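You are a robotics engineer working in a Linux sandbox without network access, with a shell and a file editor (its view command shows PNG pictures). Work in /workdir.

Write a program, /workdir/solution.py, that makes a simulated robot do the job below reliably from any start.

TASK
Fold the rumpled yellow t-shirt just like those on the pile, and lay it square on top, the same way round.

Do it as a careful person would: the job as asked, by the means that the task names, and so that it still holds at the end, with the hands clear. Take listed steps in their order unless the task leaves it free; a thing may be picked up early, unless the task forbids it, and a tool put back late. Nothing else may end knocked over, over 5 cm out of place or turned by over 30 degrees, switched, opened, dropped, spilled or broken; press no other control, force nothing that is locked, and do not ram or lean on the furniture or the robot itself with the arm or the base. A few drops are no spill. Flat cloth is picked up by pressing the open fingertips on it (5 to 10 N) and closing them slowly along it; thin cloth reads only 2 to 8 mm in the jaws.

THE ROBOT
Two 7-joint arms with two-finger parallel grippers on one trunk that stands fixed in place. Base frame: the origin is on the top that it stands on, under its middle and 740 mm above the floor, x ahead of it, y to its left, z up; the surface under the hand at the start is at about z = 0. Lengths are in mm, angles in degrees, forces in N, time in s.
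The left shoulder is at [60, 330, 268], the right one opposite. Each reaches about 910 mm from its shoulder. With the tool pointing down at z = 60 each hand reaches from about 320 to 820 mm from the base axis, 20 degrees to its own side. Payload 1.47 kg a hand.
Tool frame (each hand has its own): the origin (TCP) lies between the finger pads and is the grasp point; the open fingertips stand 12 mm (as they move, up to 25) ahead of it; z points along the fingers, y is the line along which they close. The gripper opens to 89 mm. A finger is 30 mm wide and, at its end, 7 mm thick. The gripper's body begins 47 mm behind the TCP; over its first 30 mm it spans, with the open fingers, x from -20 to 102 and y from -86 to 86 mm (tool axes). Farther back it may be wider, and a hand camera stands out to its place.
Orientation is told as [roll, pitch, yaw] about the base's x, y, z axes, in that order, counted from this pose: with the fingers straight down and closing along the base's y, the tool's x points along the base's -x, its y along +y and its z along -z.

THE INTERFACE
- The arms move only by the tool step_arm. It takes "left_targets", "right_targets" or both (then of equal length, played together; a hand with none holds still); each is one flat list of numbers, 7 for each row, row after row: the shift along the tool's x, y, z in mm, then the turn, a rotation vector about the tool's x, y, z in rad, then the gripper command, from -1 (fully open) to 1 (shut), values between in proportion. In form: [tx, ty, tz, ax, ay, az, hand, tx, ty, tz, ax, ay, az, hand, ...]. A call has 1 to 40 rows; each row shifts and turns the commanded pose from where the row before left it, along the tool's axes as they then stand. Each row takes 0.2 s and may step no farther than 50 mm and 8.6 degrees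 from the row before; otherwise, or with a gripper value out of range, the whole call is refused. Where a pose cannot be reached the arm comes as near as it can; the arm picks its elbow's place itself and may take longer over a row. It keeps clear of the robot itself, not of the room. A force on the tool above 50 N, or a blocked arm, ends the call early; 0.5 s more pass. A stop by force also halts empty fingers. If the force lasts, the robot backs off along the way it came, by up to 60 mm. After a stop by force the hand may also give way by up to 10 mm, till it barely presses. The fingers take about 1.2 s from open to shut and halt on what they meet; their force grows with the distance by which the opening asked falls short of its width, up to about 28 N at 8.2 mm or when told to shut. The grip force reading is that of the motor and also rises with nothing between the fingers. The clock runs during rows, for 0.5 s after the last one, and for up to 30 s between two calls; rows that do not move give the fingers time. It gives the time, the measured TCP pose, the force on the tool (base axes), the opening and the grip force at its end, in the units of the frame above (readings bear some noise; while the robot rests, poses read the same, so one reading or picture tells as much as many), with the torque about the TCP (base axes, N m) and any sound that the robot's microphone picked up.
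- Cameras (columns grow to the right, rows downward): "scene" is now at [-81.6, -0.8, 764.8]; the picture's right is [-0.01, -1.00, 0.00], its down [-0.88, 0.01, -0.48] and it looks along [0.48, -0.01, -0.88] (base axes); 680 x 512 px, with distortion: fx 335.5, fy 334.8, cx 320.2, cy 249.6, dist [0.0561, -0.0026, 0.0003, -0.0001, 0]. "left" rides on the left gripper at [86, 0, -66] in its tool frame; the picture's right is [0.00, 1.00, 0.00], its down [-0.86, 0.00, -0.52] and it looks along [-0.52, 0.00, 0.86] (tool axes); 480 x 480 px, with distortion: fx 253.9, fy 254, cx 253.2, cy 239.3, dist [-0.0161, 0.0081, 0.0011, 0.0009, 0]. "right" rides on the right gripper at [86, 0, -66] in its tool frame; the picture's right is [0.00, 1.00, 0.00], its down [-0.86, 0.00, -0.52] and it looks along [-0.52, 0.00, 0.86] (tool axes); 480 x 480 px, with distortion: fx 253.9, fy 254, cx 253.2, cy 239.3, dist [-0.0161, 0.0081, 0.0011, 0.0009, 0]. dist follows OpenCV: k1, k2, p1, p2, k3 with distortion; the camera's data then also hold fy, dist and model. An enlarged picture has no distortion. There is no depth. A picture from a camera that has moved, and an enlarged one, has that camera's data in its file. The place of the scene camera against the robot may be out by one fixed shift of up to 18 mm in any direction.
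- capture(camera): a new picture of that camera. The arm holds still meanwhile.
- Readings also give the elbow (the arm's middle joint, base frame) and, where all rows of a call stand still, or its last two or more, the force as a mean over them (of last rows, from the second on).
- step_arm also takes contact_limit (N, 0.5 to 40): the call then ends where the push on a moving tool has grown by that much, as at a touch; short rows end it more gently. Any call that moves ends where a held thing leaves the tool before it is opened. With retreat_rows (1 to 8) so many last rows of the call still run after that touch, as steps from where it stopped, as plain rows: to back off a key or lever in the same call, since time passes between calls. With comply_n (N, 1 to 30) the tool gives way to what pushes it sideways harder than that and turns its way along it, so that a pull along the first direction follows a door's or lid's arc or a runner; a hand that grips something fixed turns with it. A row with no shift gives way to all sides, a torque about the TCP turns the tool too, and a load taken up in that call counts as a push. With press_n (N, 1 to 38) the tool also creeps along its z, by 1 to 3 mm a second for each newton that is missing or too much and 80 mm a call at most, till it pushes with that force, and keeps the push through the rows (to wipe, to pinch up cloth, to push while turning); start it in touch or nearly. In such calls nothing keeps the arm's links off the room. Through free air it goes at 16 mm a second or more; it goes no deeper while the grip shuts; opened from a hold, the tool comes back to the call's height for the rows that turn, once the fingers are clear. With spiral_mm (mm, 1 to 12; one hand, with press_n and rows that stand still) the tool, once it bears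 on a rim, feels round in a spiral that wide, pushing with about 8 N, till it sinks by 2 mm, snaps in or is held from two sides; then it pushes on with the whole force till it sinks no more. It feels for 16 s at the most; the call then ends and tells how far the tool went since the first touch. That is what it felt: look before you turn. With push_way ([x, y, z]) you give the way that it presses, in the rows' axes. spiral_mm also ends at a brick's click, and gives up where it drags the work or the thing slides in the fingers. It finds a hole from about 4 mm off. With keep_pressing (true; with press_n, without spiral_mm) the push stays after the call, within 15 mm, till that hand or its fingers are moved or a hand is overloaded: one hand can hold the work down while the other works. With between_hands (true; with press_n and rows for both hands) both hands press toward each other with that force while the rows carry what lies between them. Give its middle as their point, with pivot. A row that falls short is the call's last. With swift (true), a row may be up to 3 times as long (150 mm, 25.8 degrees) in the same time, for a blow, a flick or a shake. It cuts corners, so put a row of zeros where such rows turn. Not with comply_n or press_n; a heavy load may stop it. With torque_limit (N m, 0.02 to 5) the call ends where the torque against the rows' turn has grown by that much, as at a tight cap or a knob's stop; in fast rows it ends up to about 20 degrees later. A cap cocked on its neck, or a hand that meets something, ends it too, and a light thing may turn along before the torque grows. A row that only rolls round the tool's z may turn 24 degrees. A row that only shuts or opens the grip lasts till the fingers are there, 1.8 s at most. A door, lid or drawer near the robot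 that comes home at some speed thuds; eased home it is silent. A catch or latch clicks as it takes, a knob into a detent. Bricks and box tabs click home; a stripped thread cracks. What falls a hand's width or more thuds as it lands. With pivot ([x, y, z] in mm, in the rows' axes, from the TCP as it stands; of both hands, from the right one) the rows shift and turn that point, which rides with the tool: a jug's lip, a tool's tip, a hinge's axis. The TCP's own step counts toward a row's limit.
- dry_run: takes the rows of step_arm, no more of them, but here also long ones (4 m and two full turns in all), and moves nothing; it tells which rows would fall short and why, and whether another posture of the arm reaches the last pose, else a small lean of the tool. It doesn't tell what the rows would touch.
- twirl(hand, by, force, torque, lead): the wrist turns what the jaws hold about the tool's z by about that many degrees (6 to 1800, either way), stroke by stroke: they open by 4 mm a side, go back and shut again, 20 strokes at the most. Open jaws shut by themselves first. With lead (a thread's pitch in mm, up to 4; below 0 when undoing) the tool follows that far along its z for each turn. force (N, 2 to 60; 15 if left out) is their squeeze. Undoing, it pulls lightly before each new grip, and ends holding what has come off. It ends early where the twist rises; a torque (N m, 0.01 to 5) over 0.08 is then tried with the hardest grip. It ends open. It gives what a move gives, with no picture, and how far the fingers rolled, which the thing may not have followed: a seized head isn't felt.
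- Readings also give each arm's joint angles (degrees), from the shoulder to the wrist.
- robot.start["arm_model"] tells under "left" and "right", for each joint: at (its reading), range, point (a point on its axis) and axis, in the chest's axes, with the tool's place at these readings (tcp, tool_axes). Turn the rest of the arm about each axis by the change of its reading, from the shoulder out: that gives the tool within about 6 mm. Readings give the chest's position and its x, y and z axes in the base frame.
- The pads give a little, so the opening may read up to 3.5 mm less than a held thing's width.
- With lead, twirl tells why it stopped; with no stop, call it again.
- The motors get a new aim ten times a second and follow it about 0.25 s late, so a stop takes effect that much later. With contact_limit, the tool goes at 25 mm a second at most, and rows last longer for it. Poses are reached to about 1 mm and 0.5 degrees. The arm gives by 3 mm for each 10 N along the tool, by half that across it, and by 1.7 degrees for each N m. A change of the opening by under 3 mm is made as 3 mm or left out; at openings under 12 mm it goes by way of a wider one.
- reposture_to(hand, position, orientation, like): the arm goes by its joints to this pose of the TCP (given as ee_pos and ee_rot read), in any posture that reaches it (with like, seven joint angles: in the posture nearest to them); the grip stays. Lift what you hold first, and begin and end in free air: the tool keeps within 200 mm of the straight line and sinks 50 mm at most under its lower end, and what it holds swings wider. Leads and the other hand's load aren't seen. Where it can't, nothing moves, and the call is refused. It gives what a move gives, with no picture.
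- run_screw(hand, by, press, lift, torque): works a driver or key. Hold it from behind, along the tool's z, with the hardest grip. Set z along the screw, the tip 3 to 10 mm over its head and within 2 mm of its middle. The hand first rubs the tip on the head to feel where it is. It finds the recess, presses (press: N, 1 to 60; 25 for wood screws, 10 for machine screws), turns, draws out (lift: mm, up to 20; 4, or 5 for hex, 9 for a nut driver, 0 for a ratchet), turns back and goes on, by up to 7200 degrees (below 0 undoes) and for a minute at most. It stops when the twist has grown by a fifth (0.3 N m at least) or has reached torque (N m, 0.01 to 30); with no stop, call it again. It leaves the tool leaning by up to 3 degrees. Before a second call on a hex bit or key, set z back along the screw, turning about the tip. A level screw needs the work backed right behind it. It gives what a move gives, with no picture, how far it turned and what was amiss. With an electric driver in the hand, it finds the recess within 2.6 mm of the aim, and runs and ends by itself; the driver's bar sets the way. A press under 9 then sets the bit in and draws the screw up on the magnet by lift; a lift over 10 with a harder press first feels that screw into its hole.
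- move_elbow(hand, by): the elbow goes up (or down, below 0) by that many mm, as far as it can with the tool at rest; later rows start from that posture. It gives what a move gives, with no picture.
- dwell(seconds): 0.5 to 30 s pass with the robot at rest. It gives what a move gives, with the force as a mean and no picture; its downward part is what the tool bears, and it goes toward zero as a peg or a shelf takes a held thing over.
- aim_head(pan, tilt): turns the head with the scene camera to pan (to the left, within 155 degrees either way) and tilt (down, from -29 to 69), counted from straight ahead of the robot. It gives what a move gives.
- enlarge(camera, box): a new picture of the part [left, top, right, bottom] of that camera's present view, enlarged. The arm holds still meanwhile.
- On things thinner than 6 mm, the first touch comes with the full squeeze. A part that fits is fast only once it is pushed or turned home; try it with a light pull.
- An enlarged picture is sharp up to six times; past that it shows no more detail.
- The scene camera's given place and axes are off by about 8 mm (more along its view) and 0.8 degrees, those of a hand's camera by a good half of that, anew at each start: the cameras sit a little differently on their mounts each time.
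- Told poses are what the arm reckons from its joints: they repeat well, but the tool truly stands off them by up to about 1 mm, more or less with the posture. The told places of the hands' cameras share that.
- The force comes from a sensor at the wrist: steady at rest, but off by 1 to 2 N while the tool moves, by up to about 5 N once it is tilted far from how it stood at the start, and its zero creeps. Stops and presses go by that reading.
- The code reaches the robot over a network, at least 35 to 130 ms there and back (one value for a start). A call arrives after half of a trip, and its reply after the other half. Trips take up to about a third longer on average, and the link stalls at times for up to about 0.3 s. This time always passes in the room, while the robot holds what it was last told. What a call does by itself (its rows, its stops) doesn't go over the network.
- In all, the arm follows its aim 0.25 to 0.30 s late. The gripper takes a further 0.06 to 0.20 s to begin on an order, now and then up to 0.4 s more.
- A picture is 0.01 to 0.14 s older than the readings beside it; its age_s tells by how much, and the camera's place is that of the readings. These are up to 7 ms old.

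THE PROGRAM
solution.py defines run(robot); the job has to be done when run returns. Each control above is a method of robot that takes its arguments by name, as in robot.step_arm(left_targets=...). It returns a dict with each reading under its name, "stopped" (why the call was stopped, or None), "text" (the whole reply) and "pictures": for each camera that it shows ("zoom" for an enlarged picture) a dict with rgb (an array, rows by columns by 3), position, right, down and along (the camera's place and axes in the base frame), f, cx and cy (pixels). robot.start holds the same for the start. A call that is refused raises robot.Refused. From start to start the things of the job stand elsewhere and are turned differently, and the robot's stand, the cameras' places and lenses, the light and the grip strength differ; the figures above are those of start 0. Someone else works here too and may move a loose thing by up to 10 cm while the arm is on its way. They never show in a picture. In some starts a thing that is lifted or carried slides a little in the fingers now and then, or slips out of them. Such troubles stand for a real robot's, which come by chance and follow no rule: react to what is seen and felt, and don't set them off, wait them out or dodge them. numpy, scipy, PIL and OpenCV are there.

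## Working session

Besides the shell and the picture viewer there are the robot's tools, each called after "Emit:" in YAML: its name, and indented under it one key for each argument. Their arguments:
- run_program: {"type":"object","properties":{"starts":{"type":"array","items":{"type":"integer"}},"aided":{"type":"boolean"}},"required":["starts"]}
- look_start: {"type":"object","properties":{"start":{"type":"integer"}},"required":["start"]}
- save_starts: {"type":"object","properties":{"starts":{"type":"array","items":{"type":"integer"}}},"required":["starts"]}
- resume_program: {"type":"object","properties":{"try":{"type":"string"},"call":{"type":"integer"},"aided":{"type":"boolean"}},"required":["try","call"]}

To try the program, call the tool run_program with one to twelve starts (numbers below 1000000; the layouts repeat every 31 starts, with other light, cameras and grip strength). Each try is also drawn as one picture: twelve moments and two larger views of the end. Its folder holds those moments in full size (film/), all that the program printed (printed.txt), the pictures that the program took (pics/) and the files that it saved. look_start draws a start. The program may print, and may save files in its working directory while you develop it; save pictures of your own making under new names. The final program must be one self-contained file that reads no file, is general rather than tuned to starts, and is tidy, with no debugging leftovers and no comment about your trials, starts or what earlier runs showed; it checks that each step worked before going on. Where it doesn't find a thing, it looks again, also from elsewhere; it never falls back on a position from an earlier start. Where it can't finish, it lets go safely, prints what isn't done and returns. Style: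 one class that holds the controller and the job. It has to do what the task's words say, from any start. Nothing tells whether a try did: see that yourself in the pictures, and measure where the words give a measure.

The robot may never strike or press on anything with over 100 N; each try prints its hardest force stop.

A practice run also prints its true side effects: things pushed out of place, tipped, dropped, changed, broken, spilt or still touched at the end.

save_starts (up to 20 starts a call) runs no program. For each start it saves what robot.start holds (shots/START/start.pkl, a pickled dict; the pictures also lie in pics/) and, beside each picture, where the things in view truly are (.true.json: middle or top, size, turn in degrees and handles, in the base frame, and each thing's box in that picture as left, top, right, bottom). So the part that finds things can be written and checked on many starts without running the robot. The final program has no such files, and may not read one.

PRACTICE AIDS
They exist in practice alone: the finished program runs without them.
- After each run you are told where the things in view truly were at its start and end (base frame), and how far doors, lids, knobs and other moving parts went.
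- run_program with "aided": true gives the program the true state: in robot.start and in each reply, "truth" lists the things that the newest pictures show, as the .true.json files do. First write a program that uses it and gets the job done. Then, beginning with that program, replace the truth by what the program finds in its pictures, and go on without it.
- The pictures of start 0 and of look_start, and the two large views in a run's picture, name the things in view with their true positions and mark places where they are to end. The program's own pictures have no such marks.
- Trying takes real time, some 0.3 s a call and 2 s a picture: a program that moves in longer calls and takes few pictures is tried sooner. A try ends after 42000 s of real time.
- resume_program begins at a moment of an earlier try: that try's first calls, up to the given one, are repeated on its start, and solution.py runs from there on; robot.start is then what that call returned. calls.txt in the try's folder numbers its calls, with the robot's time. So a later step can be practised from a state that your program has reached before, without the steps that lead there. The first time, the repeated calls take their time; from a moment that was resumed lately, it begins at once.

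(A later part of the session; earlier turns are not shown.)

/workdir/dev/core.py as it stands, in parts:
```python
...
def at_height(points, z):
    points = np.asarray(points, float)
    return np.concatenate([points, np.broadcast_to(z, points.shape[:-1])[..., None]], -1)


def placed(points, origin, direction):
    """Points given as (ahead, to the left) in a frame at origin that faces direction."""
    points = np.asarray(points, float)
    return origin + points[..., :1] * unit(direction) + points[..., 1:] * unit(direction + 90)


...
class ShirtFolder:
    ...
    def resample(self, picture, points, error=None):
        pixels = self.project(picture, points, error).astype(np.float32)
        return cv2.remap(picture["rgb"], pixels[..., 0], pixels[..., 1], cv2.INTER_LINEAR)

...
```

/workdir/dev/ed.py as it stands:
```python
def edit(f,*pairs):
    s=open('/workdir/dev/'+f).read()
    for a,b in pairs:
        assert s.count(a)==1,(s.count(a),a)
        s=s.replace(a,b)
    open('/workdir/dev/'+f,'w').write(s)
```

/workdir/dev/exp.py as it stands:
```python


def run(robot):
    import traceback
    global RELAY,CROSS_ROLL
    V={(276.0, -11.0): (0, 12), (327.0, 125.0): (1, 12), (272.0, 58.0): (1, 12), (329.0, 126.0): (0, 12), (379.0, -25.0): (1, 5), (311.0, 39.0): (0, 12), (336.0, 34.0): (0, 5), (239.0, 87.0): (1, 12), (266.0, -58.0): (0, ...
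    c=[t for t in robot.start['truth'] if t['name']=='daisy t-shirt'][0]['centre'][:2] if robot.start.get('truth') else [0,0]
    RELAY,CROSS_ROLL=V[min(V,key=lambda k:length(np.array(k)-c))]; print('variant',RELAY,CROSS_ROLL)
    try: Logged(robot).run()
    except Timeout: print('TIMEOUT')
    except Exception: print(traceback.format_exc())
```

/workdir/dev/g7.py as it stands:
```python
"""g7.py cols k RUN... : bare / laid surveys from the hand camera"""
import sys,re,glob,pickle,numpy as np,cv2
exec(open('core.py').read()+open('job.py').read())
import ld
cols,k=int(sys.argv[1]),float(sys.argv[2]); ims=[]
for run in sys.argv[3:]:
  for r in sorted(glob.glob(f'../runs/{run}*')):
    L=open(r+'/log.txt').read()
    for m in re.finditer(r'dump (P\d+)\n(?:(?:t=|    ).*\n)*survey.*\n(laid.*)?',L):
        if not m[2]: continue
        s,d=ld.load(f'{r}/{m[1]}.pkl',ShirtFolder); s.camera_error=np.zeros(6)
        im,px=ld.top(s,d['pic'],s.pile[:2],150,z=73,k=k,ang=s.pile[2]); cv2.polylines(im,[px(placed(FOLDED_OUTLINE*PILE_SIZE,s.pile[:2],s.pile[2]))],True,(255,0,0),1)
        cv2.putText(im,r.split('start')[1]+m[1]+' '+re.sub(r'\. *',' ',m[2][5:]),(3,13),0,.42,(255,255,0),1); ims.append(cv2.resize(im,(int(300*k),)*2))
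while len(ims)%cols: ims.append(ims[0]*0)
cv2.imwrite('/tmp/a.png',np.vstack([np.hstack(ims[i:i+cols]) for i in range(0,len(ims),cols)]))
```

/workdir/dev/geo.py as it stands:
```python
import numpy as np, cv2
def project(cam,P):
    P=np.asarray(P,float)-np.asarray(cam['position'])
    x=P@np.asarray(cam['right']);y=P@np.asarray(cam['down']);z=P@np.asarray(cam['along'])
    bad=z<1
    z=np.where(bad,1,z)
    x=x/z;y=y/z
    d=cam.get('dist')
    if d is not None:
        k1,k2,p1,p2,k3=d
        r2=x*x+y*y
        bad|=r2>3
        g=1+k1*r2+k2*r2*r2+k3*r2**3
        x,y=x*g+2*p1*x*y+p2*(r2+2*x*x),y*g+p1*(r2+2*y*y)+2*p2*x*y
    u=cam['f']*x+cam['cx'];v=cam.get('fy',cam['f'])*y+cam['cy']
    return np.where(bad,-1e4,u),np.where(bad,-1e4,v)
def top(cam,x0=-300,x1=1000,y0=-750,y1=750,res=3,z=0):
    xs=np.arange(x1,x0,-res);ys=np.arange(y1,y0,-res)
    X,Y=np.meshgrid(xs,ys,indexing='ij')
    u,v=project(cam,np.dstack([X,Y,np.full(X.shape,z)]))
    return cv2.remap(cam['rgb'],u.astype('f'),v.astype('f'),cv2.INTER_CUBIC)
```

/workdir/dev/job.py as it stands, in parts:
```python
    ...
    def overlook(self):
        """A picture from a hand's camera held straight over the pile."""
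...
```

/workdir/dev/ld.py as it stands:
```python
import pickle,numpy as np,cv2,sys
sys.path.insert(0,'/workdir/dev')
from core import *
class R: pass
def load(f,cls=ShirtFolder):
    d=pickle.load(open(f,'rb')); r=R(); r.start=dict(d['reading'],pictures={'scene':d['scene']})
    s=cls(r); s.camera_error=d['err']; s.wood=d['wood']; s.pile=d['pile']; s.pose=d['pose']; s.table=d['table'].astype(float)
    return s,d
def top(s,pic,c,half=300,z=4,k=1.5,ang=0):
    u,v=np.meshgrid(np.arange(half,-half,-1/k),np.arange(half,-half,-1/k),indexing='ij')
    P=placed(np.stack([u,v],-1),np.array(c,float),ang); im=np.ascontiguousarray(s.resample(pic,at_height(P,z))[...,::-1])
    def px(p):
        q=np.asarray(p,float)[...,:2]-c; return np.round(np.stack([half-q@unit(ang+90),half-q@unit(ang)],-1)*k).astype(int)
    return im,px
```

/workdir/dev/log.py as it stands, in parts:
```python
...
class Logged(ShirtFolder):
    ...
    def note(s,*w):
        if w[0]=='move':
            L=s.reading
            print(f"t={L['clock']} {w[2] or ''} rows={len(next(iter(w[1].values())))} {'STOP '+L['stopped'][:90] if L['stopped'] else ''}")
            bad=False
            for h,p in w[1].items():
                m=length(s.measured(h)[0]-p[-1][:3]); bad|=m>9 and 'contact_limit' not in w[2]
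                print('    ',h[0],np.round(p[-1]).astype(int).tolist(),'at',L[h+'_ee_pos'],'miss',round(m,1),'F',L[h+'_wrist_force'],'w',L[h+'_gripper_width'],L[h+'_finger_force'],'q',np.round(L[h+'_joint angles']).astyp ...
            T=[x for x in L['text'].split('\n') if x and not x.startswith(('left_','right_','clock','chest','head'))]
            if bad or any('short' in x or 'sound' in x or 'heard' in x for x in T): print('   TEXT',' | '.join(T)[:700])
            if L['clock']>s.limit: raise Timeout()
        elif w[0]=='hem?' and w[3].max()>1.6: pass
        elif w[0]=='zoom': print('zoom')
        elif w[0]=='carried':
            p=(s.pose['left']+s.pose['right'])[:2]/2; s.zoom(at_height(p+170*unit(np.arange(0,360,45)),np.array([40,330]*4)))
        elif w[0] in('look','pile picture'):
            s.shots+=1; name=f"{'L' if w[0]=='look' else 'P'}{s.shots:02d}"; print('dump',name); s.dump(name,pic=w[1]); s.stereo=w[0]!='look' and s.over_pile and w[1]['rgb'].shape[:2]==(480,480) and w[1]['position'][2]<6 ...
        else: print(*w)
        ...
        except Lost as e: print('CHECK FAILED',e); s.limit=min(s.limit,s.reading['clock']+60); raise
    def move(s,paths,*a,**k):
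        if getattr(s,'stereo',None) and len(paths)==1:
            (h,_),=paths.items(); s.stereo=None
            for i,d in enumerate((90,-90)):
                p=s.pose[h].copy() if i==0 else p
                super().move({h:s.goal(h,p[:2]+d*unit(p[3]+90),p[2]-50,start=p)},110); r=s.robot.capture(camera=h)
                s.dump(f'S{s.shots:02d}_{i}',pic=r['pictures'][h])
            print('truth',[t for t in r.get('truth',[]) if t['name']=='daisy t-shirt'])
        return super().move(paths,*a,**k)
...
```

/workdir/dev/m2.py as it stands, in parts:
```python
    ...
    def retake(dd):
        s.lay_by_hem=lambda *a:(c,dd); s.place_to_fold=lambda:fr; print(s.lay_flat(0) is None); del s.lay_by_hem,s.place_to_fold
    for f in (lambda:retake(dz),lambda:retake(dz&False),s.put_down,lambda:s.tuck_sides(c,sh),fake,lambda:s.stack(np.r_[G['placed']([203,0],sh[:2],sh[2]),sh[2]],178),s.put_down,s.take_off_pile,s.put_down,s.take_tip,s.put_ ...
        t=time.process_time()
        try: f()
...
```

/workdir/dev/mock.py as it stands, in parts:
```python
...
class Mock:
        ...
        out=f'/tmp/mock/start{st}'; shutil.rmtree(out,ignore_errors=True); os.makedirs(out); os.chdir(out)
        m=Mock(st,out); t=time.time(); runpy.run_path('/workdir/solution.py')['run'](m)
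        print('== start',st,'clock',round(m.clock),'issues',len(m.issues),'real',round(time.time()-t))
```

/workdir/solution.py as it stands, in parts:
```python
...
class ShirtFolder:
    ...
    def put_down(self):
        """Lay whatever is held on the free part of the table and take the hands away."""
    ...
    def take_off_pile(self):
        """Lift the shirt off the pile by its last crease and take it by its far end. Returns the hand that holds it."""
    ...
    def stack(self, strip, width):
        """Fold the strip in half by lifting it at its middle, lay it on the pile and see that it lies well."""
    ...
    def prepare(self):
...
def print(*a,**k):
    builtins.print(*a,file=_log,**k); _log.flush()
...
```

```bash
cd /workdir/dev; sed -i 's/s.lay_by_hem=lambda \*a:(c,dd); s.place_to_fold=lambda:fr; print(s.lay_flat(0) is None); del s.lay_by_hem,s.place_to_fold/s.lay_out=lambda *a:(c,dd); s.place_to_fold=lambda *a:fr; print(s.lay_flat() is None); del s.lay_out,s.place_to_fold/; s/^        t=time.process_time()/        t=time.process_time(); s.limit=9999/' m2.py; timeout 550 python m2.py 3 f 2>&1 | tail -25; ls /tmp/mock/start3 | grep '^S'; grep -E '^(truth|survey|laid|CHECK)' /tmp/mock/start3/log.txt | cut -c1-200
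```

```text
[185.   0.   0.] 1.0 8404
False
step 0.0
lost a pinch caught nothing
step 1.0
step 0.0
lost a pinch caught nothing
step 0.1
(array([383.27144009,   0.        ,   0.        ]), np.float64(176.00000000000006))
step 0.0
lost a pinch caught nothing
step 2.4
step 0.0
Traceback (most recent call last):
  File "/workdir/dev/m2.py", line 17, in <module>
    try: f()
         ~^^
  File "<string>", line 1061, in take_off_pile
GiveUp: the shirt is not in sight
survey [[111.0, 113.0], [107.0, 108.0], [90.0, 91.0], [88.0, 89.0]] 8396.0 [-43.37600195   1.51980495]
```

```bash
cd /workdir/dev; cat > m3.py <<'E'
import mock,sys,os,shutil,numpy as np
out='/tmp/mock/x'; shutil.rmtree(out,ignore_errors=True); os.makedirs(out); os.chdir(out)
G={}; exec(open('/workdir/solution.py').read(),G)
m=mock.Mock(3,out); s=G['Logged'](m); s.limit=2000; s.prepare(); s.holds=lambda h:s.pose[h][6]<1
try: s.stack(np.array([400,0,0.]),170)
except G['Lost'] as e: print(e)
s.limit=2000; s.put_down()
try: s.take_off_pile()
except G['Lost'] as e: print(e)
E
python m3.py; ls /tmp/mock/x; grep -E '^(truth|survey|laid|CHECK)' /tmp/mock/x/log.txt | cut -c1-200
```

```text
the shirt's front does not lie smooth on top
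001.png
002.png
003.png
004.png
005.png
006.png
007.png
008.png
009.png
010.png
011.png
012.png
013.png
014.png
L05.pkl
P01.pkl
P02.pkl
P03.pkl
P04.pkl
log.txt
survey [[110.0, 112.0], [108.0, 109.0], [91.0, 92.0], [88.0, 89.0]] 8440.0 [-44.37384031   1.66467408]
survey [[105.0, 115.0], [101.0, 103.0], [86.0, 90.0], [83.0, 84.0]] 4740.0 [-44.986886   -13.26067101]
CHECK FAILED the shirt's front does not lie smooth on top
```

```bash
cd /workdir/dev; python - <<'E'
from ed import edit
edit('log.py',("s.stereo=w[0]!='look' and s.over_pile and w[1]['rgb'].shape[:2]==(480,480) and w[1]['position'][2]<600","s.stereo=getattr(s,'want',0); s.want=0"),
("    def move(s,paths","    def overlook(s):\n        s.want=s.over_pile; return super().overlook()\n    def move(s,paths"))
E
cat core.py job.py log.py exp.py > ../solution.py; python m3.py; ls /tmp/mock/x | grep pkl; grep -E '^(truth|survey|laid|CHECK)' /tmp/mock/x/log.txt | cut -c1-200
```

```text
the shirt's front does not lie smooth on top
L05.pkl
P01.pkl
P02.pkl
P03.pkl
P04.pkl
S04_0.pkl
S04_1.pkl
survey [[110.0, 112.0], [108.0, 109.0], [91.0, 92.0], [88.0, 89.0]] 8440.0 [-44.37384031   1.66467408]
truth [{'name': 'daisy t-shirt', 'centre': [337.0, -308.0, 70.0], 'own_corners': [[364.0, -291.0, 64.0], [368.0, -277.0, 88.0], [375.0, -311.0, 64.0], [402.0, -320.0, 64.0]], 'neck': [388.0, -350.0, 6
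survey [[105.0, 115.0], [101.0, 103.0], [86.0, 90.0], [83.0, 84.0]] 4740.0 [-44.986886   -13.26067101]
CHECK FAILED the shirt's front does not lie smooth on top
```

Emit:
run_program:
  starts: [279,283,286,287,288,289,292,293,295,296,303,307]
  aided: true

```text
start 279: the program ran to its end; ended at 186 s after 86 calls; force stops 0; side effects: none; picture: runs/020_start279/film.png
truly, at the start (base frame, mm): daisy t-shirt middle [276.0, -11.0, 26.0], its own corners (two of the hem, then the upper outer ends) [[295.0, -12.0, 1.0], [245.0, 32.0, 1.0], [213.0, 60.0, 5.0], [361.0, -61.0, 1.0]], the middle of its top edge [240.0, 98.0, 1.0], 24% lying open; folded daisy t-shirt middle [280.0, -265.0, 52.0], turned -119.0 degrees; folded daisy t-shirt middle [285.0, -259.0, 31.0], turned -118.0 degrees; folded daisy t-shirt middle [277.0, -262.0, 10.0], turned -121.0 degrees
truly, at the end (base frame, mm): daisy t-shirt middle [260.0, -259.0, 79.0], its own corners (two of the hem, then the upper outer ends) [[351.0, -287.0, 84.0], [288.0, -382.0, 60.0], [295.0, -271.0, 88.0], [300.0, -225.0, 97.0]], the middle of its top edge [350.0, -315.0, 65.0], 26% lying open; folded daisy t-shirt middle [280.0, -264.0, 52.0], turned -119.0 degrees; folded daisy t-shirt middle [285.0, -259.0, 31.0], turned -118.0 degrees; folded daisy t-shirt middle [277.0, -262.0, 10.0], turned -121.0 degrees

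start 283: the program ran to its end; ended at 268 s after 119 calls; force stops 0; side effects: kt tee is still touched; picture: runs/020_start283/film.png
truly, at the start (base frame, mm): daisy t-shirt middle [327.0, 125.0, 26.0], its own corners (two of the hem, then the upper outer ends) [[345.0, 122.0, 1.0], [300.0, 171.0, 1.0], [270.0, 201.0, 5.0], [407.0, 68.0, 1.0]], the middle of its top edge [300.0, 237.0, 1.0], 24% lying open; folded daisy t-shirt middle [274.0, -212.0, 52.0], turned -94.0 degrees; folded daisy t-shirt middle [280.0, -210.0, 31.0], turned -93.0 degrees; folded daisy t-shirt middle [274.0, -218.0, 10.0], turned -96.0 degrees
truly, at the end (base frame, mm): daisy t-shirt middle [555.0, -199.0, 78.0], its own corners (two of the hem, then the upper outer ends) [[588.0, -227.0, 2.0], [558.0, -47.0, 1.0], [530.0, -149.0, 1.0], [566.0, -276.0, 22.0]], the middle of its top edge [497.0, -228.0, 13.0], 17% lying open; folded daisy t-shirt middle [280.0, -210.0, 31.0], turned -93.0 degrees; folded daisy t-shirt middle [274.0, -212.0, 52.0], turned -94.0 degrees; folded daisy t-shirt middle [274.0, -218.0, 10.0], turned -96.0 degrees

start 286: the program ran to its end; ended at 270 s after 111 calls; force stops 0; side effects: kt tee is still touched; picture: runs/020_start286/film.png
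truly, at the start (base frame, mm): daisy t-shirt middle [272.0, 58.0, 26.0], its own corners (two of the hem, then the upper outer ends) [[289.0, 50.0, 1.0], [260.0, 110.0, 1.0], [242.0, 148.0, 5.0], [331.0, -21.0, 1.0]], the middle of its top edge [282.0, 173.0, 1.0], 24% lying open; folded daisy t-shirt middle [328.0, -267.0, 52.0], turned -109.0 degrees; folded daisy t-shirt middle [334.0, -266.0, 31.0], turned -108.0 degrees; folded daisy t-shirt middle [326.0, -268.0, 10.0], turned -110.0 degrees
truly, at the end (base frame, mm): daisy t-shirt middle [558.0, 26.0, 12.0], its own corners (two of the hem, then the upper outer ends) [[416.0, 199.0, 2.0], [579.0, 180.0, 10.0], [586.0, -98.0, 1.0], [651.0, 94.0, 6.0]], the middle of its top edge [610.0, -56.0, 31.0], 38% lying open; folded daisy t-shirt middle [334.0, -266.0, 31.0], turned -108.0 degrees; folded daisy t-shirt middle [328.0, -267.0, 52.0], turned -109.0 degrees; folded daisy t-shirt middle [326.0, -268.0, 10.0], turned -110.0 degrees

start 287: the program ran to its end; ended at 199 s after 98 calls; force stops 0; side effects: none; picture: runs/020_start287/film.png
truly, at the start (base frame, mm): daisy t-shirt middle [329.0, 126.0, 26.0], its own corners (two of the hem, then the upper outer ends) [[310.0, 126.0, 1.0], [361.0, 83.0, 1.0], [393.0, 56.0, 5.0], [243.0, 174.0, 1.0]], the middle of its top edge [367.0, 17.0, 1.0], 24% lying open; folded daisy t-shirt middle [305.0, 484.0, 52.0], turned 111.0 degrees; folded daisy t-shirt middle [302.0, 481.0, 31.0], turned 112.0 degrees; folded daisy t-shirt middle [304.0, 486.0, 10.0], turned 110.0 degrees
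truly, at the end (base frame, mm): daisy t-shirt middle [319.0, 478.0, 78.0], its own corners (two of the hem, then the upper outer ends) [[244.0, 408.0, 72.0], [229.0, 464.0, 68.0], [294.0, 430.0, 86.0], [314.0, 422.0, 96.0]], the middle of its top edge [223.0, 431.0, 64.0], 26% lying open; folded daisy t-shirt middle [305.0, 484.0, 52.0], turned 111.0 degrees; folded daisy t-shirt middle [302.0, 481.0, 31.0], turned 112.0 degrees; folded daisy t-shirt middle [304.0, 486.0, 10.0], turned 110.0 degrees

start 288: the program ran to its end; ended at 265 s after 113 calls; force stops 0; side effects: kt tee is still touched; picture: runs/020_start288/film.png
truly, at the start (base frame, mm): daisy t-shirt middle [379.0, -25.0, 26.0], its own corners (two of the hem, then the upper outer ends) [[396.0, -32.0, 1.0], [364.0, 26.0, 1.0], [343.0, 63.0, 5.0], [443.0, -101.0, 1.0]], the middle of its top edge [382.0, 90.0, 1.0], 24% lying open; folded daisy t-shirt middle [390.0, -361.0, 52.0], turned -65.0 degrees; folded daisy t-shirt middle [393.0, -359.0, 31.0], turned -64.0 degrees; folded daisy t-shirt middle [391.0, -366.0, 10.0], turned -66.0 degrees
truly, at the end (base frame, mm): daisy t-shirt middle [548.0, -317.0, 112.0], its own corners (two of the hem, then the upper outer ends) [[477.0, -216.0, 4.0], [528.0, -309.0, 2.0], [551.0, -342.0, 102.0], [600.0, -272.0, 1.0]], the middle of its top edge [574.0, -398.0, 91.0], 16% lying open; folded daisy t-shirt middle [390.0, -361.0, 52.0], turned -65.0 degrees; folded daisy t-shirt middle [393.0, -359.0, 31.0], turned -64.0 degrees; folded daisy t-shirt middle [391.0, -366.0, 10.0], turned -66.0 degrees

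start 289: the program ran to its end; ended at 264 s after 124 calls; force stops 0; side effects: kt tee is still touched; picture: runs/020_start289/film.png
truly, at the start (base frame, mm): daisy t-shirt middle [311.0, 39.0, 26.0], its own corners (two of the hem, then the upper outer ends) [[323.0, 53.0, 1.0], [257.0, 42.0, 1.0], [216.0, 35.0, 5.0], [403.0, 73.0, 1.0]], the middle of its top edge [203.0, 80.0, 1.0], 24% lying open; folded daisy t-shirt middle [687.0, 127.0, 52.0], turned 5.0 degrees; folded daisy t-shirt middle [677.0, 134.0, 31.0], turned 6.0 degrees; folded daisy t-shirt middle [685.0, 129.0, 10.0], turned 4.0 degrees
truly, at the end (base frame, mm): daisy t-shirt middle [302.0, -44.0, 320.0], its own corners (two of the hem, then the upper outer ends) [[302.0, 20.0, 533.0], [270.0, 29.0, 314.0], [310.0, -118.0, 106.0], [278.0, 17.0, 267.0]], the middle of its top edge [266.0, -41.0, 170.0], 12% lying open

start 292: the program ran to its end; ended at 178 s after 87 calls; force stops 0; side effects: none; picture: runs/020_start292/film.png
truly, at the start (base frame, mm): daisy t-shirt middle [336.0, 34.0, 26.0], its own corners (two of the hem, then the upper outer ends) [[353.0, 28.0, 1.0], [318.0, 85.0, 1.0], [295.0, 120.0, 5.0], [403.0, -38.0, 1.0]], the middle of its top edge [333.0, 149.0, 1.0], 24% lying open; folded daisy t-shirt middle [280.0, -408.0, 52.0], turned -112.0 degrees; folded daisy t-shirt middle [285.0, -405.0, 31.0], turned -111.0 degrees; folded daisy t-shirt middle [277.0, -407.0, 10.0], turned -114.0 degrees
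truly, at the end (base frame, mm): daisy t-shirt middle [270.0, -400.0, 79.0], its own corners (two of the hem, then the upper outer ends) [[368.0, -373.0, 92.0], [334.0, -508.0, 64.0], [315.0, -371.0, 85.0], [324.0, -430.0, 75.0]], the middle of its top edge [364.0, -447.0, 72.0], 27% lying open; folded daisy t-shirt middle [280.0, -408.0, 52.0], turned -112.0 degrees; folded daisy t-shirt middle [285.0, -405.0, 31.0], turned -111.0 degrees; folded daisy t-shirt middle [277.0, -407.0, 10.0], turned -114.0 degrees

start 293: the program ran to its end; ended at 260 s after 111 calls; force stops 0; side effects: none; picture: runs/020_start293/film.png
truly, at the start (base frame, mm): daisy t-shirt middle [239.0, 87.0, 26.0], its own corners (two of the hem, then the upper outer ends) [[257.0, 83.0, 1.0], [215.0, 135.0, 1.0], [188.0, 167.0, 5.0], [315.0, 24.0, 1.0]], the middle of its top edge [221.0, 201.0, 1.0], 24% lying open; folded daisy t-shirt middle [367.0, -277.0, 52.0], turned -96.0 degrees; folded daisy t-shirt middle [372.0, -276.0, 31.0], turned -95.0 degrees; folded daisy t-shirt middle [366.0, -284.0, 10.0], turned -97.0 degrees
truly, at the end (base frame, mm): daisy t-shirt middle [353.0, -277.0, 83.0], its own corners (two of the hem, then the upper outer ends) [[423.0, -264.0, 82.0], [414.0, -346.0, 81.0], [386.0, -273.0, 98.0], [384.0, -232.0, 101.0]], the middle of its top edge [449.0, -284.0, 71.0], 23% lying open; folded daisy t-shirt middle [367.0, -277.0, 52.0], turned -96.0 degrees; folded daisy t-shirt middle [372.0, -276.0, 31.0], turned -95.0 degrees; folded daisy t-shirt middle [366.0, -284.0, 10.0], turned -97.0 degrees

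start 295: the program ran to its end; ended at 194 s after 92 calls; force stops 0; side effects: none; picture: runs/020_start295/film.png
truly, at the start (base frame, mm): daisy t-shirt middle [266.0, -58.0, 26.0], its own corners (two of the hem, then the upper outer ends) [[285.0, -58.0, 1.0], [232.0, -17.0, 1.0], [198.0, 8.0, 5.0], [355.0, -101.0, 1.0]], the middle of its top edge [222.0, 48.0, 1.0], 24% lying open; folded daisy t-shirt middle [301.0, -444.0, 52.0], turned -94.0 degrees; folded daisy t-shirt middle [307.0, -442.0, 31.0], turned -93.0 degrees; folded daisy t-shirt middle [301.0, -450.0, 10.0], turned -96.0 degrees
truly, at the end (base frame, mm): daisy t-shirt middle [290.0, -441.0, 80.0], its own corners (two of the hem, then the upper outer ends) [[389.0, -384.0, 65.0], [361.0, -506.0, 71.0], [330.0, -391.0, 98.0], [349.0, -443.0, 73.0]], the middle of its top edge [394.0, -448.0, 64.0], 25% lying open; folded daisy t-shirt middle [301.0, -444.0, 52.0], turned -94.0 degrees; folded daisy t-shirt middle [307.0, -442.0, 31.0], turned -93.0 degrees; folded daisy t-shirt middle [301.0, -450.0, 10.0], turned -96.0 degrees

start 296: the program ran to its end; ended at 267 s after 125 calls; force stops 0; side effects: kt tee is still touched; picture: runs/020_start296/film.png
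truly, at the start (base frame, mm): daisy t-shirt middle [315.0, -62.0, 26.0], its own corners (two of the hem, then the upper outer ends) [[299.0, -51.0, 1.0], [318.0, -115.0, 1.0], [331.0, -155.0, 5.0], [269.0, 26.0, 1.0]], the middle of its top edge [287.0, -173.0, 1.0], 24% lying open; folded daisy t-shirt middle [391.0, 372.0, 52.0], turned 61.0 degrees; folded daisy t-shirt middle [386.0, 366.0, 31.0], turned 62.0 degrees; folded daisy t-shirt middle [394.0, 369.0, 10.0], turned 60.0 degrees
truly, at the end (base frame, mm): daisy t-shirt middle [293.0, 33.0, 284.0], its own corners (two of the hem, then the upper outer ends) [[306.0, -13.0, 552.0], [342.0, 0.0, 273.0], [290.0, 75.0, 61.0], [341.0, -14.0, 230.0]], the middle of its top edge [239.0, 36.0, 134.0], 11% lying open; folded daisy t-shirt middle [391.0, 372.0, 52.0], turned 61.0 degrees; folded daisy t-shirt middle [386.0, 366.0, 31.0], turned 62.0 degrees; folded daisy t-shirt middle [394.0, 369.0, 10.0], turned 60.0 degrees

start 303: the program ran to its end; ended at 266 s after 111 calls; force stops 0; side effects: kt tee is still touched; picture: runs/020_start303/film.png
truly, at the start (base frame, mm): daisy t-shirt middle [314.0, 23.0, 26.0], its own corners (two of the hem, then the upper outer ends) [[333.0, 19.0, 1.0], [291.0, 71.0, 1.0], [265.0, 104.0, 5.0], [390.0, -41.0, 1.0]], the middle of its top edge [298.0, 137.0, 1.0], 24% lying open; folded daisy t-shirt middle [321.0, -415.0, 52.0], turned -106.0 degrees; folded daisy t-shirt middle [326.0, -416.0, 31.0], turned -105.0 degrees; folded daisy t-shirt middle [319.0, -419.0, 10.0], turned -107.0 degrees
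truly, at the end (base frame, mm): daisy t-shirt middle [445.0, -453.0, 143.0], its own corners (two of the hem, then the upper outer ends) [[435.0, -442.0, 60.0], [411.0, -504.0, 47.0], [456.0, -438.0, 102.0], [483.0, -409.0, 128.0]], the middle of its top edge [463.0, -472.0, 31.0], 10% lying open; folded daisy t-shirt middle [321.0, -415.0, 52.0], turned -106.0 degrees; folded daisy t-shirt middle [326.0, -416.0, 31.0], turned -105.0 degrees; folded daisy t-shirt middle [319.0, -419.0, 10.0], turned -107.0 degrees

start 307: the program ran to its end; ended at 178 s after 88 calls; force stops 0; side effects: none; picture: runs/020_start307/film.png
truly, at the start (base frame, mm): daisy t-shirt middle [370.0, -27.0, 26.0], its own corners (two of the hem, then the upper outer ends) [[384.0, -40.0, 1.0], [376.0, 27.0, 1.0], [370.0, 68.0, 5.0], [402.0, -120.0, 1.0]], the middle of its top edge [415.0, 79.0, 1.0], 24% lying open; folded daisy t-shirt middle [403.0, -310.0, 52.0], turned -78.0 degrees; folded daisy t-shirt middle [409.0, -299.0, 31.0], turned -77.0 degrees; folded daisy t-shirt middle [405.0, -306.0, 10.0], turned -80.0 degrees
truly, at the end (base frame, mm): daisy t-shirt middle [394.0, -314.0, 76.0], its own corners (two of the hem, then the upper outer ends) [[453.0, -254.0, 85.0], [512.0, -375.0, 76.0], [435.0, -267.0, 81.0], [453.0, -317.0, 67.0]], the middle of its top edge [501.0, -297.0, 70.0], 27% lying open; folded daisy t-shirt middle [403.0, -310.0, 52.0], turned -78.0 degrees; folded daisy t-shirt middle [409.0, -299.0, 31.0], turned -77.0 degrees; folded daisy t-shirt middle [405.0, -306.0, 10.0], turned -80.0 degrees
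```

```bash
cd /workdir/runs; for d in 020_*; do echo "== $d"; awk '/^t=/{t=$1} /^(variant|hanging|flat|tuck|strip|truth|survey|laid|CHECK|Starting|TIMEOUT|The shirt|Traceback)/{print t,$0}' $d/log.txt | sed -E 's/([0-9]\.[0-9]{2})[0-9]+/\1/g; s/\.0\b//g' | cut -c1-330; done; cd ../dev; python g7.py 4 1.2 020
```

```text
== 020_start279
 variant 0 12
t=49.6 hanging 436 254 9
t=72.6 hanging 444 290 8.99
t=92.7 hanging 293 398 11
t=102.8 flat [239. 130. -12.] 0.81 299 14 6352 [280.65   -1.93] True
t=102.8 tuck 1 [ 29. 392.] [82. 82.]
t=124.2 tuck -1 [ 17. 392.] [-64. -63.]
t=141.6 strip [256.3 145.1 -13.1] [160. 161.] 79 [273.55  12.49] 7252 [-15. 423.]
t=147.2 survey [[107, 115], [103, 106], [91, 98], [85, 87]] 6020 [-40.36   2.10]
t=183.7 truth [{'name': 'daisy t-shirt', 'centre': [260, -259, 79], 'corners': [[391, -255, 75], [226, -148, 71], [143, -275, 83], [293, -388, 80]], 'top_z': 109, 'own_corners': [[351, -287, 84], [288, -382, 60], [295, -271, 88], [300, -225, 97]], 'lies_open': 0.26, 'neck': [350, -315, 65]}]
t=185.7 survey [[96, 107], [111, 115], [85, 93], [96, 108]] 5744 [-47.25   7.96]
t=185.7 laid [-8.  9. -5. 21.] [ 4.  8. 12.] [-7.  6.]
t=185.7 CHECK OK
== 020_start283
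 variant 1 12
t=44.1 hanging 456 270 5
t=67.1 hanging 428 310 7.39
t=87.7 hanging 305 406 13
t=98.6 flat [193. 242. -20.] 0.87 305 24 6104 [282.42  -8.72] True
t=110.6 hanging 281 430 7
t=121.7 flat [189. 226. -22.] 0.87 305 32 5396 [301.19  -3.39] False
t=134.6 hanging 300 384 7
t=145.6 flat [197. 242. -23.] 0.9 309 14 6016 [276.88  -9.60] True
t=145.6 tuck 1 [ 28. 392.] [82. 82.]
t=163.7 tuck -1 [ 18. 392.] [-65. -60.]
t=185.3 strip [214.7 248.3 -24.3] [173. 150.] 85 [275.63  -1.62] 6436 [-11. 425.]
t=193.3 survey [[109, 118], [102, 105], [94, 99], [86, 90]] 6512 [-39.20   5.28]
t=231.2 truth [{'name': 'daisy t-shirt', 'centre': [264, -216, 78], 'corners': [[354, -128, 81], [175, -130, 83], [164, -286, 75], [346, -326, 77]], 'top_z': 108, 'own_corners': [[347, -186, 78], [351, -296, 64], [312, -223, 84], [315, -191, 103]], 'lies_open': 0.27, 'neck': [363, -250, 64]}]
t=233.8 survey [[107, 121], [106, 109], [88, 98], [100, 112]] 5596 [-38.79 -12.58]
t=233.8 laid [ 3.  4. -1. 22.] [ 3. 10. 12.] [  0. -18.]
t=233.8 CHECK FAILED the shirt does not lie square on the pile
t=233.8 Starting over: the shirt does not lie square on the pile.
t=268.1 TIMEOUT
== 020_start286
 variant 1 12
t=51.9 hanging 358 200 3.39
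t=70.2 hanging 293 396 11
t=81.6 flat [246.  59.  -4.] 0.24 229 -44 0 None True
t=97.4 hanging 239 436 10.58
t=119.4 hanging 407 278 3.39
t=138.9 hanging 430 308 11.78
t=163.8 hanging 291 392 31.75
t=187.6 hanging 281 338 11.78
t=198.5 flat [118. 131. -13.] 0.56 293 87 5848 [332.60  -67.01] True
t=211.9 hanging 239 434 10.58
t=235 hanging 459 238 3.39
t=253.9 hanging 355 304 3.39
t=269.5 TIMEOUT
== 020_start287
 variant 0 12
t=45.1 hanging 461 302 5
t=64.7 hanging 276 492 5
t=88.3 hanging 271 458 36.18
t=99.7 flat [665.  17. 192.] 0.78 291 63 5484 [293.71   5.06] True
t=111.7 hanging 287 346 3
t=121.5 flat [604.   0. 180.] 0.97 317 26 4972 [282.46  -7.45] False
t=121.5 tuck 1 [ 40. 392.] [82. 82.]
t=141.1 tuck -1 [ 29. 392.] [-73. -58.]
t=159.6 strip [590.    1.5 182.1] [158. 156.] 77 [272.11   1.89] 5652 [-11. 430.]
t=168.1 survey [[98, 107], [108, 110], [86, 91], [90, 93]] 6120 [-46.42  -0.77]
t=197.5 truth [{'name': 'daisy t-shirt', 'centre': [319, 478, 78], 'corners': [[192, 519, 67], [265, 359, 70], [430, 446, 84], [375, 596, 76]], 'top_z': 106, 'own_corners': [[244, 408, 72], [229, 464, 68], [294, 430, 86], [314, 422, 96]], 'lies_open': 0.26, 'neck': [223, 431, 64]}]
t=198.8 survey [[98, 111], [111, 116], [88, 98], [84, 87]] 5636 [-38.34    1.16]
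t=198.8 laid [ 4.  6.  7. -6.] [ 5. 10.  3.] [8. 2.]
t=198.8 CHECK OK
== 020_start288
 variant 1 5
t=48.2 hanging 446 260 7.39
t=72.6 hanging 410 308 11
t=93.2 hanging 289 414 5
t=104.7 flat [189.  11.   0.] 0.88 303 18 5748 [285.72  -8.82] True
t=121.5 hanging 275 442 13
t=132.6 flat [190. -15.   4.] 0.88 318 29 6200 [302.28  -5.22] False
t=150.3 hanging 291 404 3.39
t=161 flat [189.  -3.  -0.] 0.94 317 21 6052 [280.55  -2.77] True
t=161 tuck 1 [ 33. 392.] [82. 82.]
t=185 tuck -1 [ 23. 392.] [-69. -62.]
t=206.8 strip [202.6   4.4   0.6] [175. 160.] 86 [278.77   0.65] 6096 [ -7. 422.]
t=211 survey [[113, 124], [96, 98], [94, 99], [85, 87]] 5984 [-33.46   4.78]
t=242.7 truth [{'name': 'daisy t-shirt', 'centre': [373, -368, 78], 'corners': [[505, -406, 92], [430, -248, 78], [254, -339, 73], [320, -481, 81]], 'top_z': 101, 'own_corners': [[432, -272, 73], [465, -422, 85], [406, -336, 81], [394, -313, 88]], 'lies_open': 0.27, 'neck': [469, -333, 64]}]
t=244 survey [[107, 115], [107, 110], [96, 111], [92, 99]] 5684 [-37.04  -0.69]
t=244 laid [-9. 12. 12. 12.] [ 3. 15.  7.] [-4. -5.]
t=244 CHECK FAILED the shirt does not lie square on the pile
t=244 Starting over: the shirt does not lie square on the pile.
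t=265.1 TIMEOUT
== 020_start289
 variant 0 12
t=48.7 hanging 465 270 7.39
t=68.2 hanging 410 342 7.78
t=90 hanging 286 390 14.59
t=120.9 hanging 291 474 40.54
t=132.6 flat [ 640. -242.  156.] 0.88 307 31 6212 [288.77 -10.04] True
t=132.6 tuck 1 [ 47. 392.] [82. 82.]
t=149.2 tuck -1 [ 32. 392.] [-67. -69.]
t=165.4 strip [ 619.9 -253.1  154.4] [175. 164.] 94 [275.35   -7.22] 5356 [-10. 434.]
t=168.8 survey [[103, 112], [110, 112], [92, 97], [90, 93]] 6792 [-46.25   1.05]
t=201.5 truth [{'name': 'daisy t-shirt', 'centre': [705, 111, 73], 'corners': [[785, 209, 48], [603, 209, 72], [610, 13, 79], [784, 16, 87]], 'top_z': 101, 'own_corners': [[670, 192, 68], [797, 165, 7], [737, 200, 63], [698, 153, 69]], 'lies_open': 0.3, 'neck': [693, 225, 64]}]
t=203.8 survey [[103, 116], [121, 128], [86, 91], [109, 118]] 6028 [-41.09 -10.21]
t=203.8 laid [ 4. 16. -6. 25.] [7. 5. 9.] [  5. -11.]
t=203.8 CHECK FAILED the shirt does not lie square on the pile
t=203.8 Starting over: the shirt does not lie square on the pile.
t=243.1 Starting over: a hand did not get to its place.
t=263.9 TIMEOUT
== 020_start292
 variant 0 5
t=46.1 hanging 438 260 9.78
t=69.5 hanging 423 312 8.99
t=90.8 hanging 294 406 6.19
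t=101.2 flat [181.  -2.   5.] 0.84 302 18 6260 [286.52 -10.72] True
t=101.2 tuck 1 [ 34. 392.] [82. 82.]
t=118 tuck -1 [ 23. 392.] [-74. -65.]
t=141.8 strip [194.1   5.7   5.9] [179. 162.] 90 [278.39  -5.81] 6352 [-16. 422.]
t=146.5 survey [[103, 112], [108, 111], [94, 97], [86, 89]] 6544 [-44.94   6.70]
t=176.5 truth [{'name': 'daisy t-shirt', 'centre': [270, -400, 79], 'corners': [[393, -346, 94], [217, -287, 75], [151, -446, 77], [324, -524, 90]], 'top_z': 107, 'own_corners': [[368, -373, 92], [334, -508, 64], [315, -371, 85], [324, -430, 75]], 'lies_open': 0.27, 'neck': [364, -447, 72]}]
t=178 survey [[99, 109], [112, 115], [103, 112], [87, 96]] 6252 [-48.99  -2.14]
t=178 laid [-3.  4. 15.  7.] [3. 9. 9.] [-4. -9.]
t=178 CHECK OK
== 020_start293
 variant 1 12
t=51.3 hanging 447 260 7
t=76.1 hanging 415 316 14.59
t=98 hanging 295 392 5
t=108.3 flat [124.  11.  12.] 0.7 284 31 6080 [288.61   -8.59] True
t=129.8 hanging 306 422 5
t=140.6 flat [152.  21.   8.] 0.93 313 31 6376 [300.93   0.43] False
t=154.7 hanging 287 390 7
t=165.4 flat [137.   6.   7.] 0.96 316 13 6220 [277.57   1.16] True
t=165.4 tuck 1 [ 29. 392.] [82. 82.]
t=190.1 tuck -1 [ 16. 392.] [-62. -57.]
t=213.1 strip [149.6  21.7   6.3] [171. 155.] 81 [272.05  -4.03] 6272 [-16. 421.]
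t=221.9 survey [[108, 118], [104, 107], [94, 98], [88, 90]] 6808 [-40.75   4.38]
t=258.2 truth [{'name': 'daisy t-shirt', 'centre': [353, -277, 83], 'corners': [[468, -229, 89], [273, -188, 78], [254, -342, 72], [454, -363, 76]], 'top_z': 118, 'own_corners': [[423, -264, 82], [414, -346, 81], [386, -273, 98], [384, -232, 101]], 'lies_open': 0.23, 'neck': [449, -284, 71]}]
t=259.7 survey [[106, 115], [110, 115], [88, 92], [85, 89]] 6872 [-41.67  -4.39]
t=259.7 laid [-3.  8. -6. -1.] [5. 4. 4.] [-1. -9.]
t=259.7 CHECK OK
== 020_start295
 variant 0 12
t=48 hanging 441 264 9
t=67.3 hanging 418 312 4.59
t=96.7 hanging 293 398 5
t=108.2 flat [163.   2.   4.] 0.87 304 22 6324 [283.96  -9.60 ] True
t=108.2 tuck 1 [ 38. 392.] [82. 82.]
t=130.1 tuck -1 [ 23. 392.] [-70. -68.]
t=157.5 strip [176.4  13.2   4. ] [173. 166.] 91 [276.05  -4.62] 6636 [-12. 426.]
t=161.2 survey [[103, 112], [102, 105], [94, 99], [82, 84]] 6424 [-41.36   7.05]
t=192.9 truth [{'name': 'daisy t-shirt', 'centre': [290, -441, 80], 'corners': [[383, -364, 98], [202, -353, 71], [191, -512, 81], [385, -536, 75]], 'top_z': 112, 'own_corners': [[389, -384, 65], [361, -506, 71], [330, -391, 98], [349, -443, 73]], 'lies_open': 0.25, 'neck': [394, -448, 64]}]
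t=194.4 survey [[98, 109], [107, 111], [94, 101], [82, 88]] 6312 [-40.24  -5.61]
t=194.4 laid [-3.  6.  2.  4.] [4. 7. 6.] [  1. -13.]
t=194.4 CHECK OK
== 020_start296
 variant 1 12
t=46.2 hanging 465 340 5
t=65.2 hanging 466 332 6.19
t=87.9 hanging 296 402 5
t=112.5 hanging 287 462 44.96
t=124.7 flat [632.  10. 180.] 0.91 305 20 6368 [280.77   1.94] True
t=136.9 hanging 258 374 3.39
t=146.5 flat [612.   7. 182.] 0.94 313 16 5292 [283.76   2.71] False
t=146.5 tuck 1 [ 32. 392.] [82. 82.]
t=168.4 tuck -1 [ 29. 392.] [-59. -54.]
t=186.6 strip [598.9 -13.6 180.6] [166. 149.] 84 [271.65  -2.63 ] 5696 [-11. 430.]
t=190.5 survey [[100, 109], [105, 107], [93, 99], [82, 84]] 5924 [-43.57   6.31]
t=224.6 truth [{'name': 'daisy t-shirt', 'centre': [390, 364, 80], 'corners': [[257, 325, 68], [446, 261, 80], [517, 392, 75], [322, 490, 74]], 'top_z': 107, 'own_corners': [[328, 369, 84], [356, 409, 69], [329, 343, 87], [325, 410, 67]], 'lies_open': 0.26, 'neck': [294, 430, 64]}]
t=226.9 survey [[112, 122], [103, 110], [92, 109], [76, 78]] 5928 [-27.34   1.35]
t=226.9 laid [13.  3. 10. -6.] [ 7. 17.  2.] [16. -5.]
t=226.9 CHECK FAILED cloth sticks out of the pile
t=226.9 Starting over: cloth sticks out of the pile.
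t=244.9 Starting over: the shirt is not where it was laid.
t=266.7 TIMEOUT
== 020_start303
 variant 1 5
t=51.2 hanging 447 262 7
t=70.1 hanging 415 306 4.59
t=90.6 hanging 294 388 4.59
t=100.5 flat [163.  -6.   6.] 0.6 246 39 3456 None True
t=117.7 hanging 331 414 5
t=139.2 hanging 295 398 7
t=149.4 flat [178.  -9.   4.] 0.88 309 24 6308 [289.46 -17.84] True
t=165.1 hanging 281 416 5
t=175.9 flat [183.  14.  -6.] 0.85 308 35 6052 [298.50  -1.96] False
t=188.7 hanging 290 380 5
t=199.6 flat [177.  -5.   0.] 0.9 309 21 5848 [280.59  -0.94] True
t=199.6 tuck 1 [ 37. 392.] [82. 82.]
t=222 tuck -1 [ 24. 392.] [-65. -63.]
t=244.8 strip [190.9   7.9  -0.9] [177. 158.] 85 [277.00   0.76] 5600 [ -8. 426.]
t=248.1 survey [[101, 110], [114, 116], [100, 104], [83, 86]] 6612 [-49.08  10.09 ]
t=266.3 TIMEOUT
== 020_start307
 variant 0 5
t=46.7 hanging 450 264 5.39
t=70 hanging 419 326 4.59
t=89.8 hanging 304 434 11.79
t=100.2 flat [200.  53.   0.] 0.86 303 10 6244 [281.62 -10.02] True
t=100.2 tuck 1 [ 24. 392.] [82. 82.]
t=117.7 tuck -1 [ 18. 392.] [-69. -66.]
t=138.3 strip [213.6  65.3  -0.7] [172. 163.] 88 [275.93  -5.08] 6332 [-16. 427.]
t=142 survey [[109, 119], [99, 101], [92, 97], [86, 88]] 6436 [-37.07   4.38]
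t=177.1 truth [{'name': 'daisy t-shirt', 'centre': [394, -314, 76], 'corners': [[511, -387, 75], [471, -211, 96], [281, -251, 73], [314, -413, 76]], 'top_z': 107, 'own_corners': [[453, -254, 85], [512, -375, 76], [435, -267, 81], [453, -317, 67]], 'lies_open': 0.27, 'neck': [501, -297, 70]}]
t=178.2 survey [[109, 123], [103, 107], [91, 98], [96, 103]] 6116 [-42.70   -7.98]
t=178.2 laid [ 4.  6.  1. 15.] [4. 7. 7.] [ -6. -12.]
t=178.2 CHECK OKTraceback (most recent call last):
  File "/workdir/dev/g7.py", line 15, in <module>
    cv2.imwrite('/tmp/a.png',np.vstack([np.hstack(ims[i:i+cols]) for i in range(0,len(ims),cols)]))
                             ~~~~~~~~~^^^^^^^^^^^^^^^^^^^^^^^^^^^^^^^^^^^^^^^^^^^^^^^^^^^^^^^^^^^^
    return _nx.concatenate(arrs, 0, dtype=dtype, casting=casting)
           ~~~~~~~~~~~~~~~^^^^^^^^^^^^^^^^^^^^^^^^^^^^^^^^^^^^^^^
ValueError: need at least one array to concatenate
```

View /tmp/a.png

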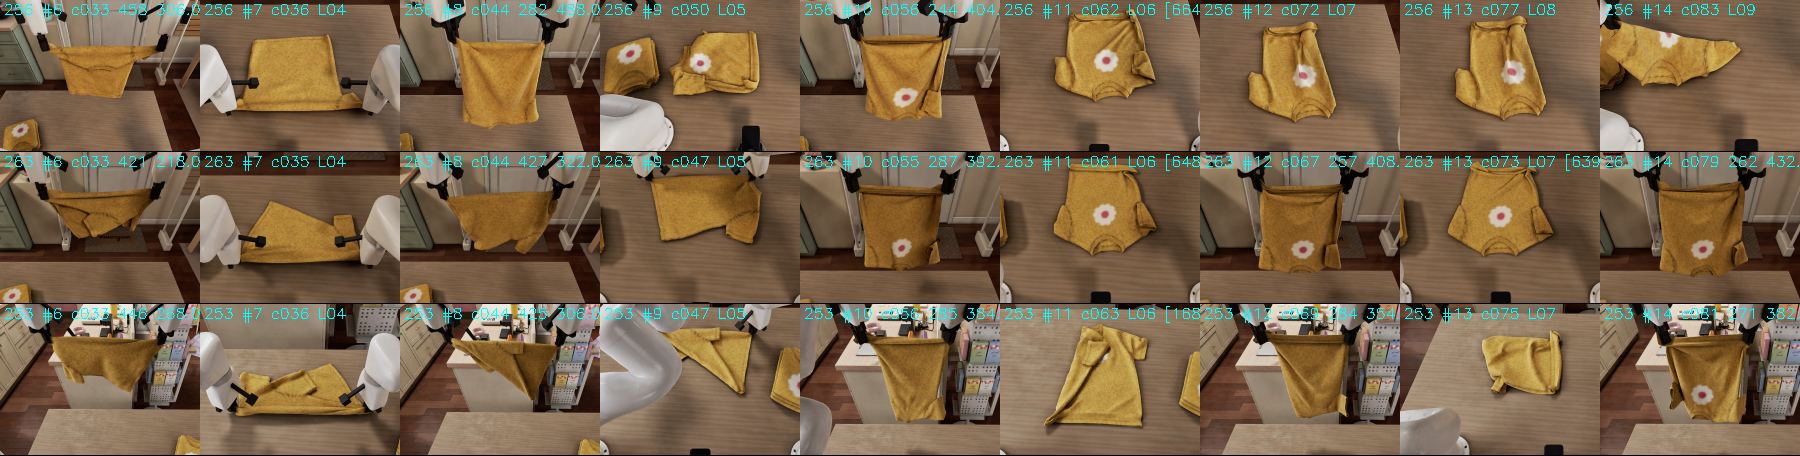

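```bash
cd /workdir/dev; sed -i 's/(?:(?:t=|    ).\*\\n)\*survey/(?:(?:t=|   |truth).*\\n)*survey/' g7.py; python g7.py 5 1.1 020; cp /tmp/a.png /tmp/b.png; cat ld.py; cat > st.py <<'E'
"""st.py RUN...: height maps of landings by plane sweep"""
import sys,re,glob,pickle,numpy as np,cv2
exec(open('core.py').read()+open('job.py').read())
import ld
ims=[]
for run in sys.argv[1:]:
  for f in sorted(glob.glob(f'../runs/{run}*/S*_0.pkl')):
    r,n=f.rsplit('/S',1); n=n[:2]
    s,d=ld.load(f'{r}/P{n}.pkl',ShirtFolder); P=[d['pic']]+[pickle.load(open(f'{r}/S{n}_{i}.pkl','rb'))['pic'] for i in(0,1)]
    g=np.stack(np.meshgrid(np.arange(135,-135,-1.),np.arange(125,-125,-1.),indexing='ij'),-1); xy=placed(g,s.pile[:2],s.pile[2])
    Z=np.arange(55,130,1.5); C=[]; V=[]
    for z in Z:
        I=[s.resample(p,at_height(xy,z),np.zeros(6)) for p in P]; V.append(I[0])
        I=[np.log(i.astype('f4').mean(-1)+5) for i in I]; I=[cv2.GaussianBlur(i,(0,0),1.2)-cv2.GaussianBlur(i,(0,0),5) for i in I]
        b=lambda a:cv2.GaussianBlur(a,(0,0),7)
        C.append(sum(b(I[i]*I[j])/np.sqrt(b(I[i]**2)*b(I[j]**2)+1e-9) for i,j in((0,1),(0,2),(1,2))))
    C=np.array(C); k=C.argmax(0); H=ndimage.median_filter(Z[k],7); q=C.max(0)/3
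    rgb=np.take_along_axis(np.array(V),np.searchsorted(Z,H)[None,...,None].clip(0,len(Z)-1),0)[0]
    c=cv2.applyColorMap(((H-62)*255/55).clip(0,255).astype('u1'),cv2.COLORMAP_JET); c[q<.45]=0
    core=(abs(g[...,0])<85)&(abs(g[...,1])<65)&(q>.45); pc=np.percentile(H[core],[5,50,95]).round()
    im=np.hstack([V[14][...,::-1],c]).copy(); cv2.putText(im,f"{r[-7:]} {pc}",(3,13),0,.45,(255,255,0),1); ims.append(im); print(r,pc,H[core].std().round(1))
while len(ims)%3: ims.append(ims[0]*0)
cv2.imwrite('/tmp/a.png',np.vstack([np.hstack(ims[i:i+3]) for i in range(0,len(ims),3)]))
E
python st.py 020
```

```text
import pickle,numpy as np,cv2,sys
sys.path.insert(0,'/workdir/dev')
from core import *
class R: pass
def load(f,cls=ShirtFolder):
    d=pickle.load(open(f,'rb')); r=R(); r.start=dict(d['reading'],pictures={'scene':d['scene']})
    s=cls(r); s.camera_error=d['err']; s.wood=d['wood']; s.pile=d['pile']; s.pose=d['pose']; s.table=d['table'].astype(float)
    return s,d
def top(s,pic,c,half=300,z=4,k=1.5,ang=0):
    u,v=np.meshgrid(np.arange(half,-half,-1/k),np.arange(half,-half,-1/k),indexing='ij')
    P=placed(np.stack([u,v],-1),np.array(c,float),ang); im=np.ascontiguousarray(s.resample(pic,at_height(P,z))[...,::-1])
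    def px(p):
        q=np.asarray(p,float)[...,:2]-c; return np.round(np.stack([half-q@unit(ang+90),half-q@unit(ang)],-1)*k).astype(int)
    return im,px
../runs/020_start279 [ 74.  92. 103.] 8.8
../runs/020_start283 [ 84.  92. 109.] 8.1
../runs/020_start287 [76. 86. 98.] 6.8
../runs/020_start288 [ 84.  92. 100.] 6.0
../runs/020_start289 [ 84.  97. 108.] 7.8
../runs/020_start292 [ 85.  96. 106.] 6.5
../runs/020_start293 [ 94. 106. 121.] 8.8
../runs/020_start295 [78. 85. 97.] 6.5
../runs/020_start296 [74. 86. 96.] 6.6
../runs/020_start307 [80. 86. 98.] 5.6
```

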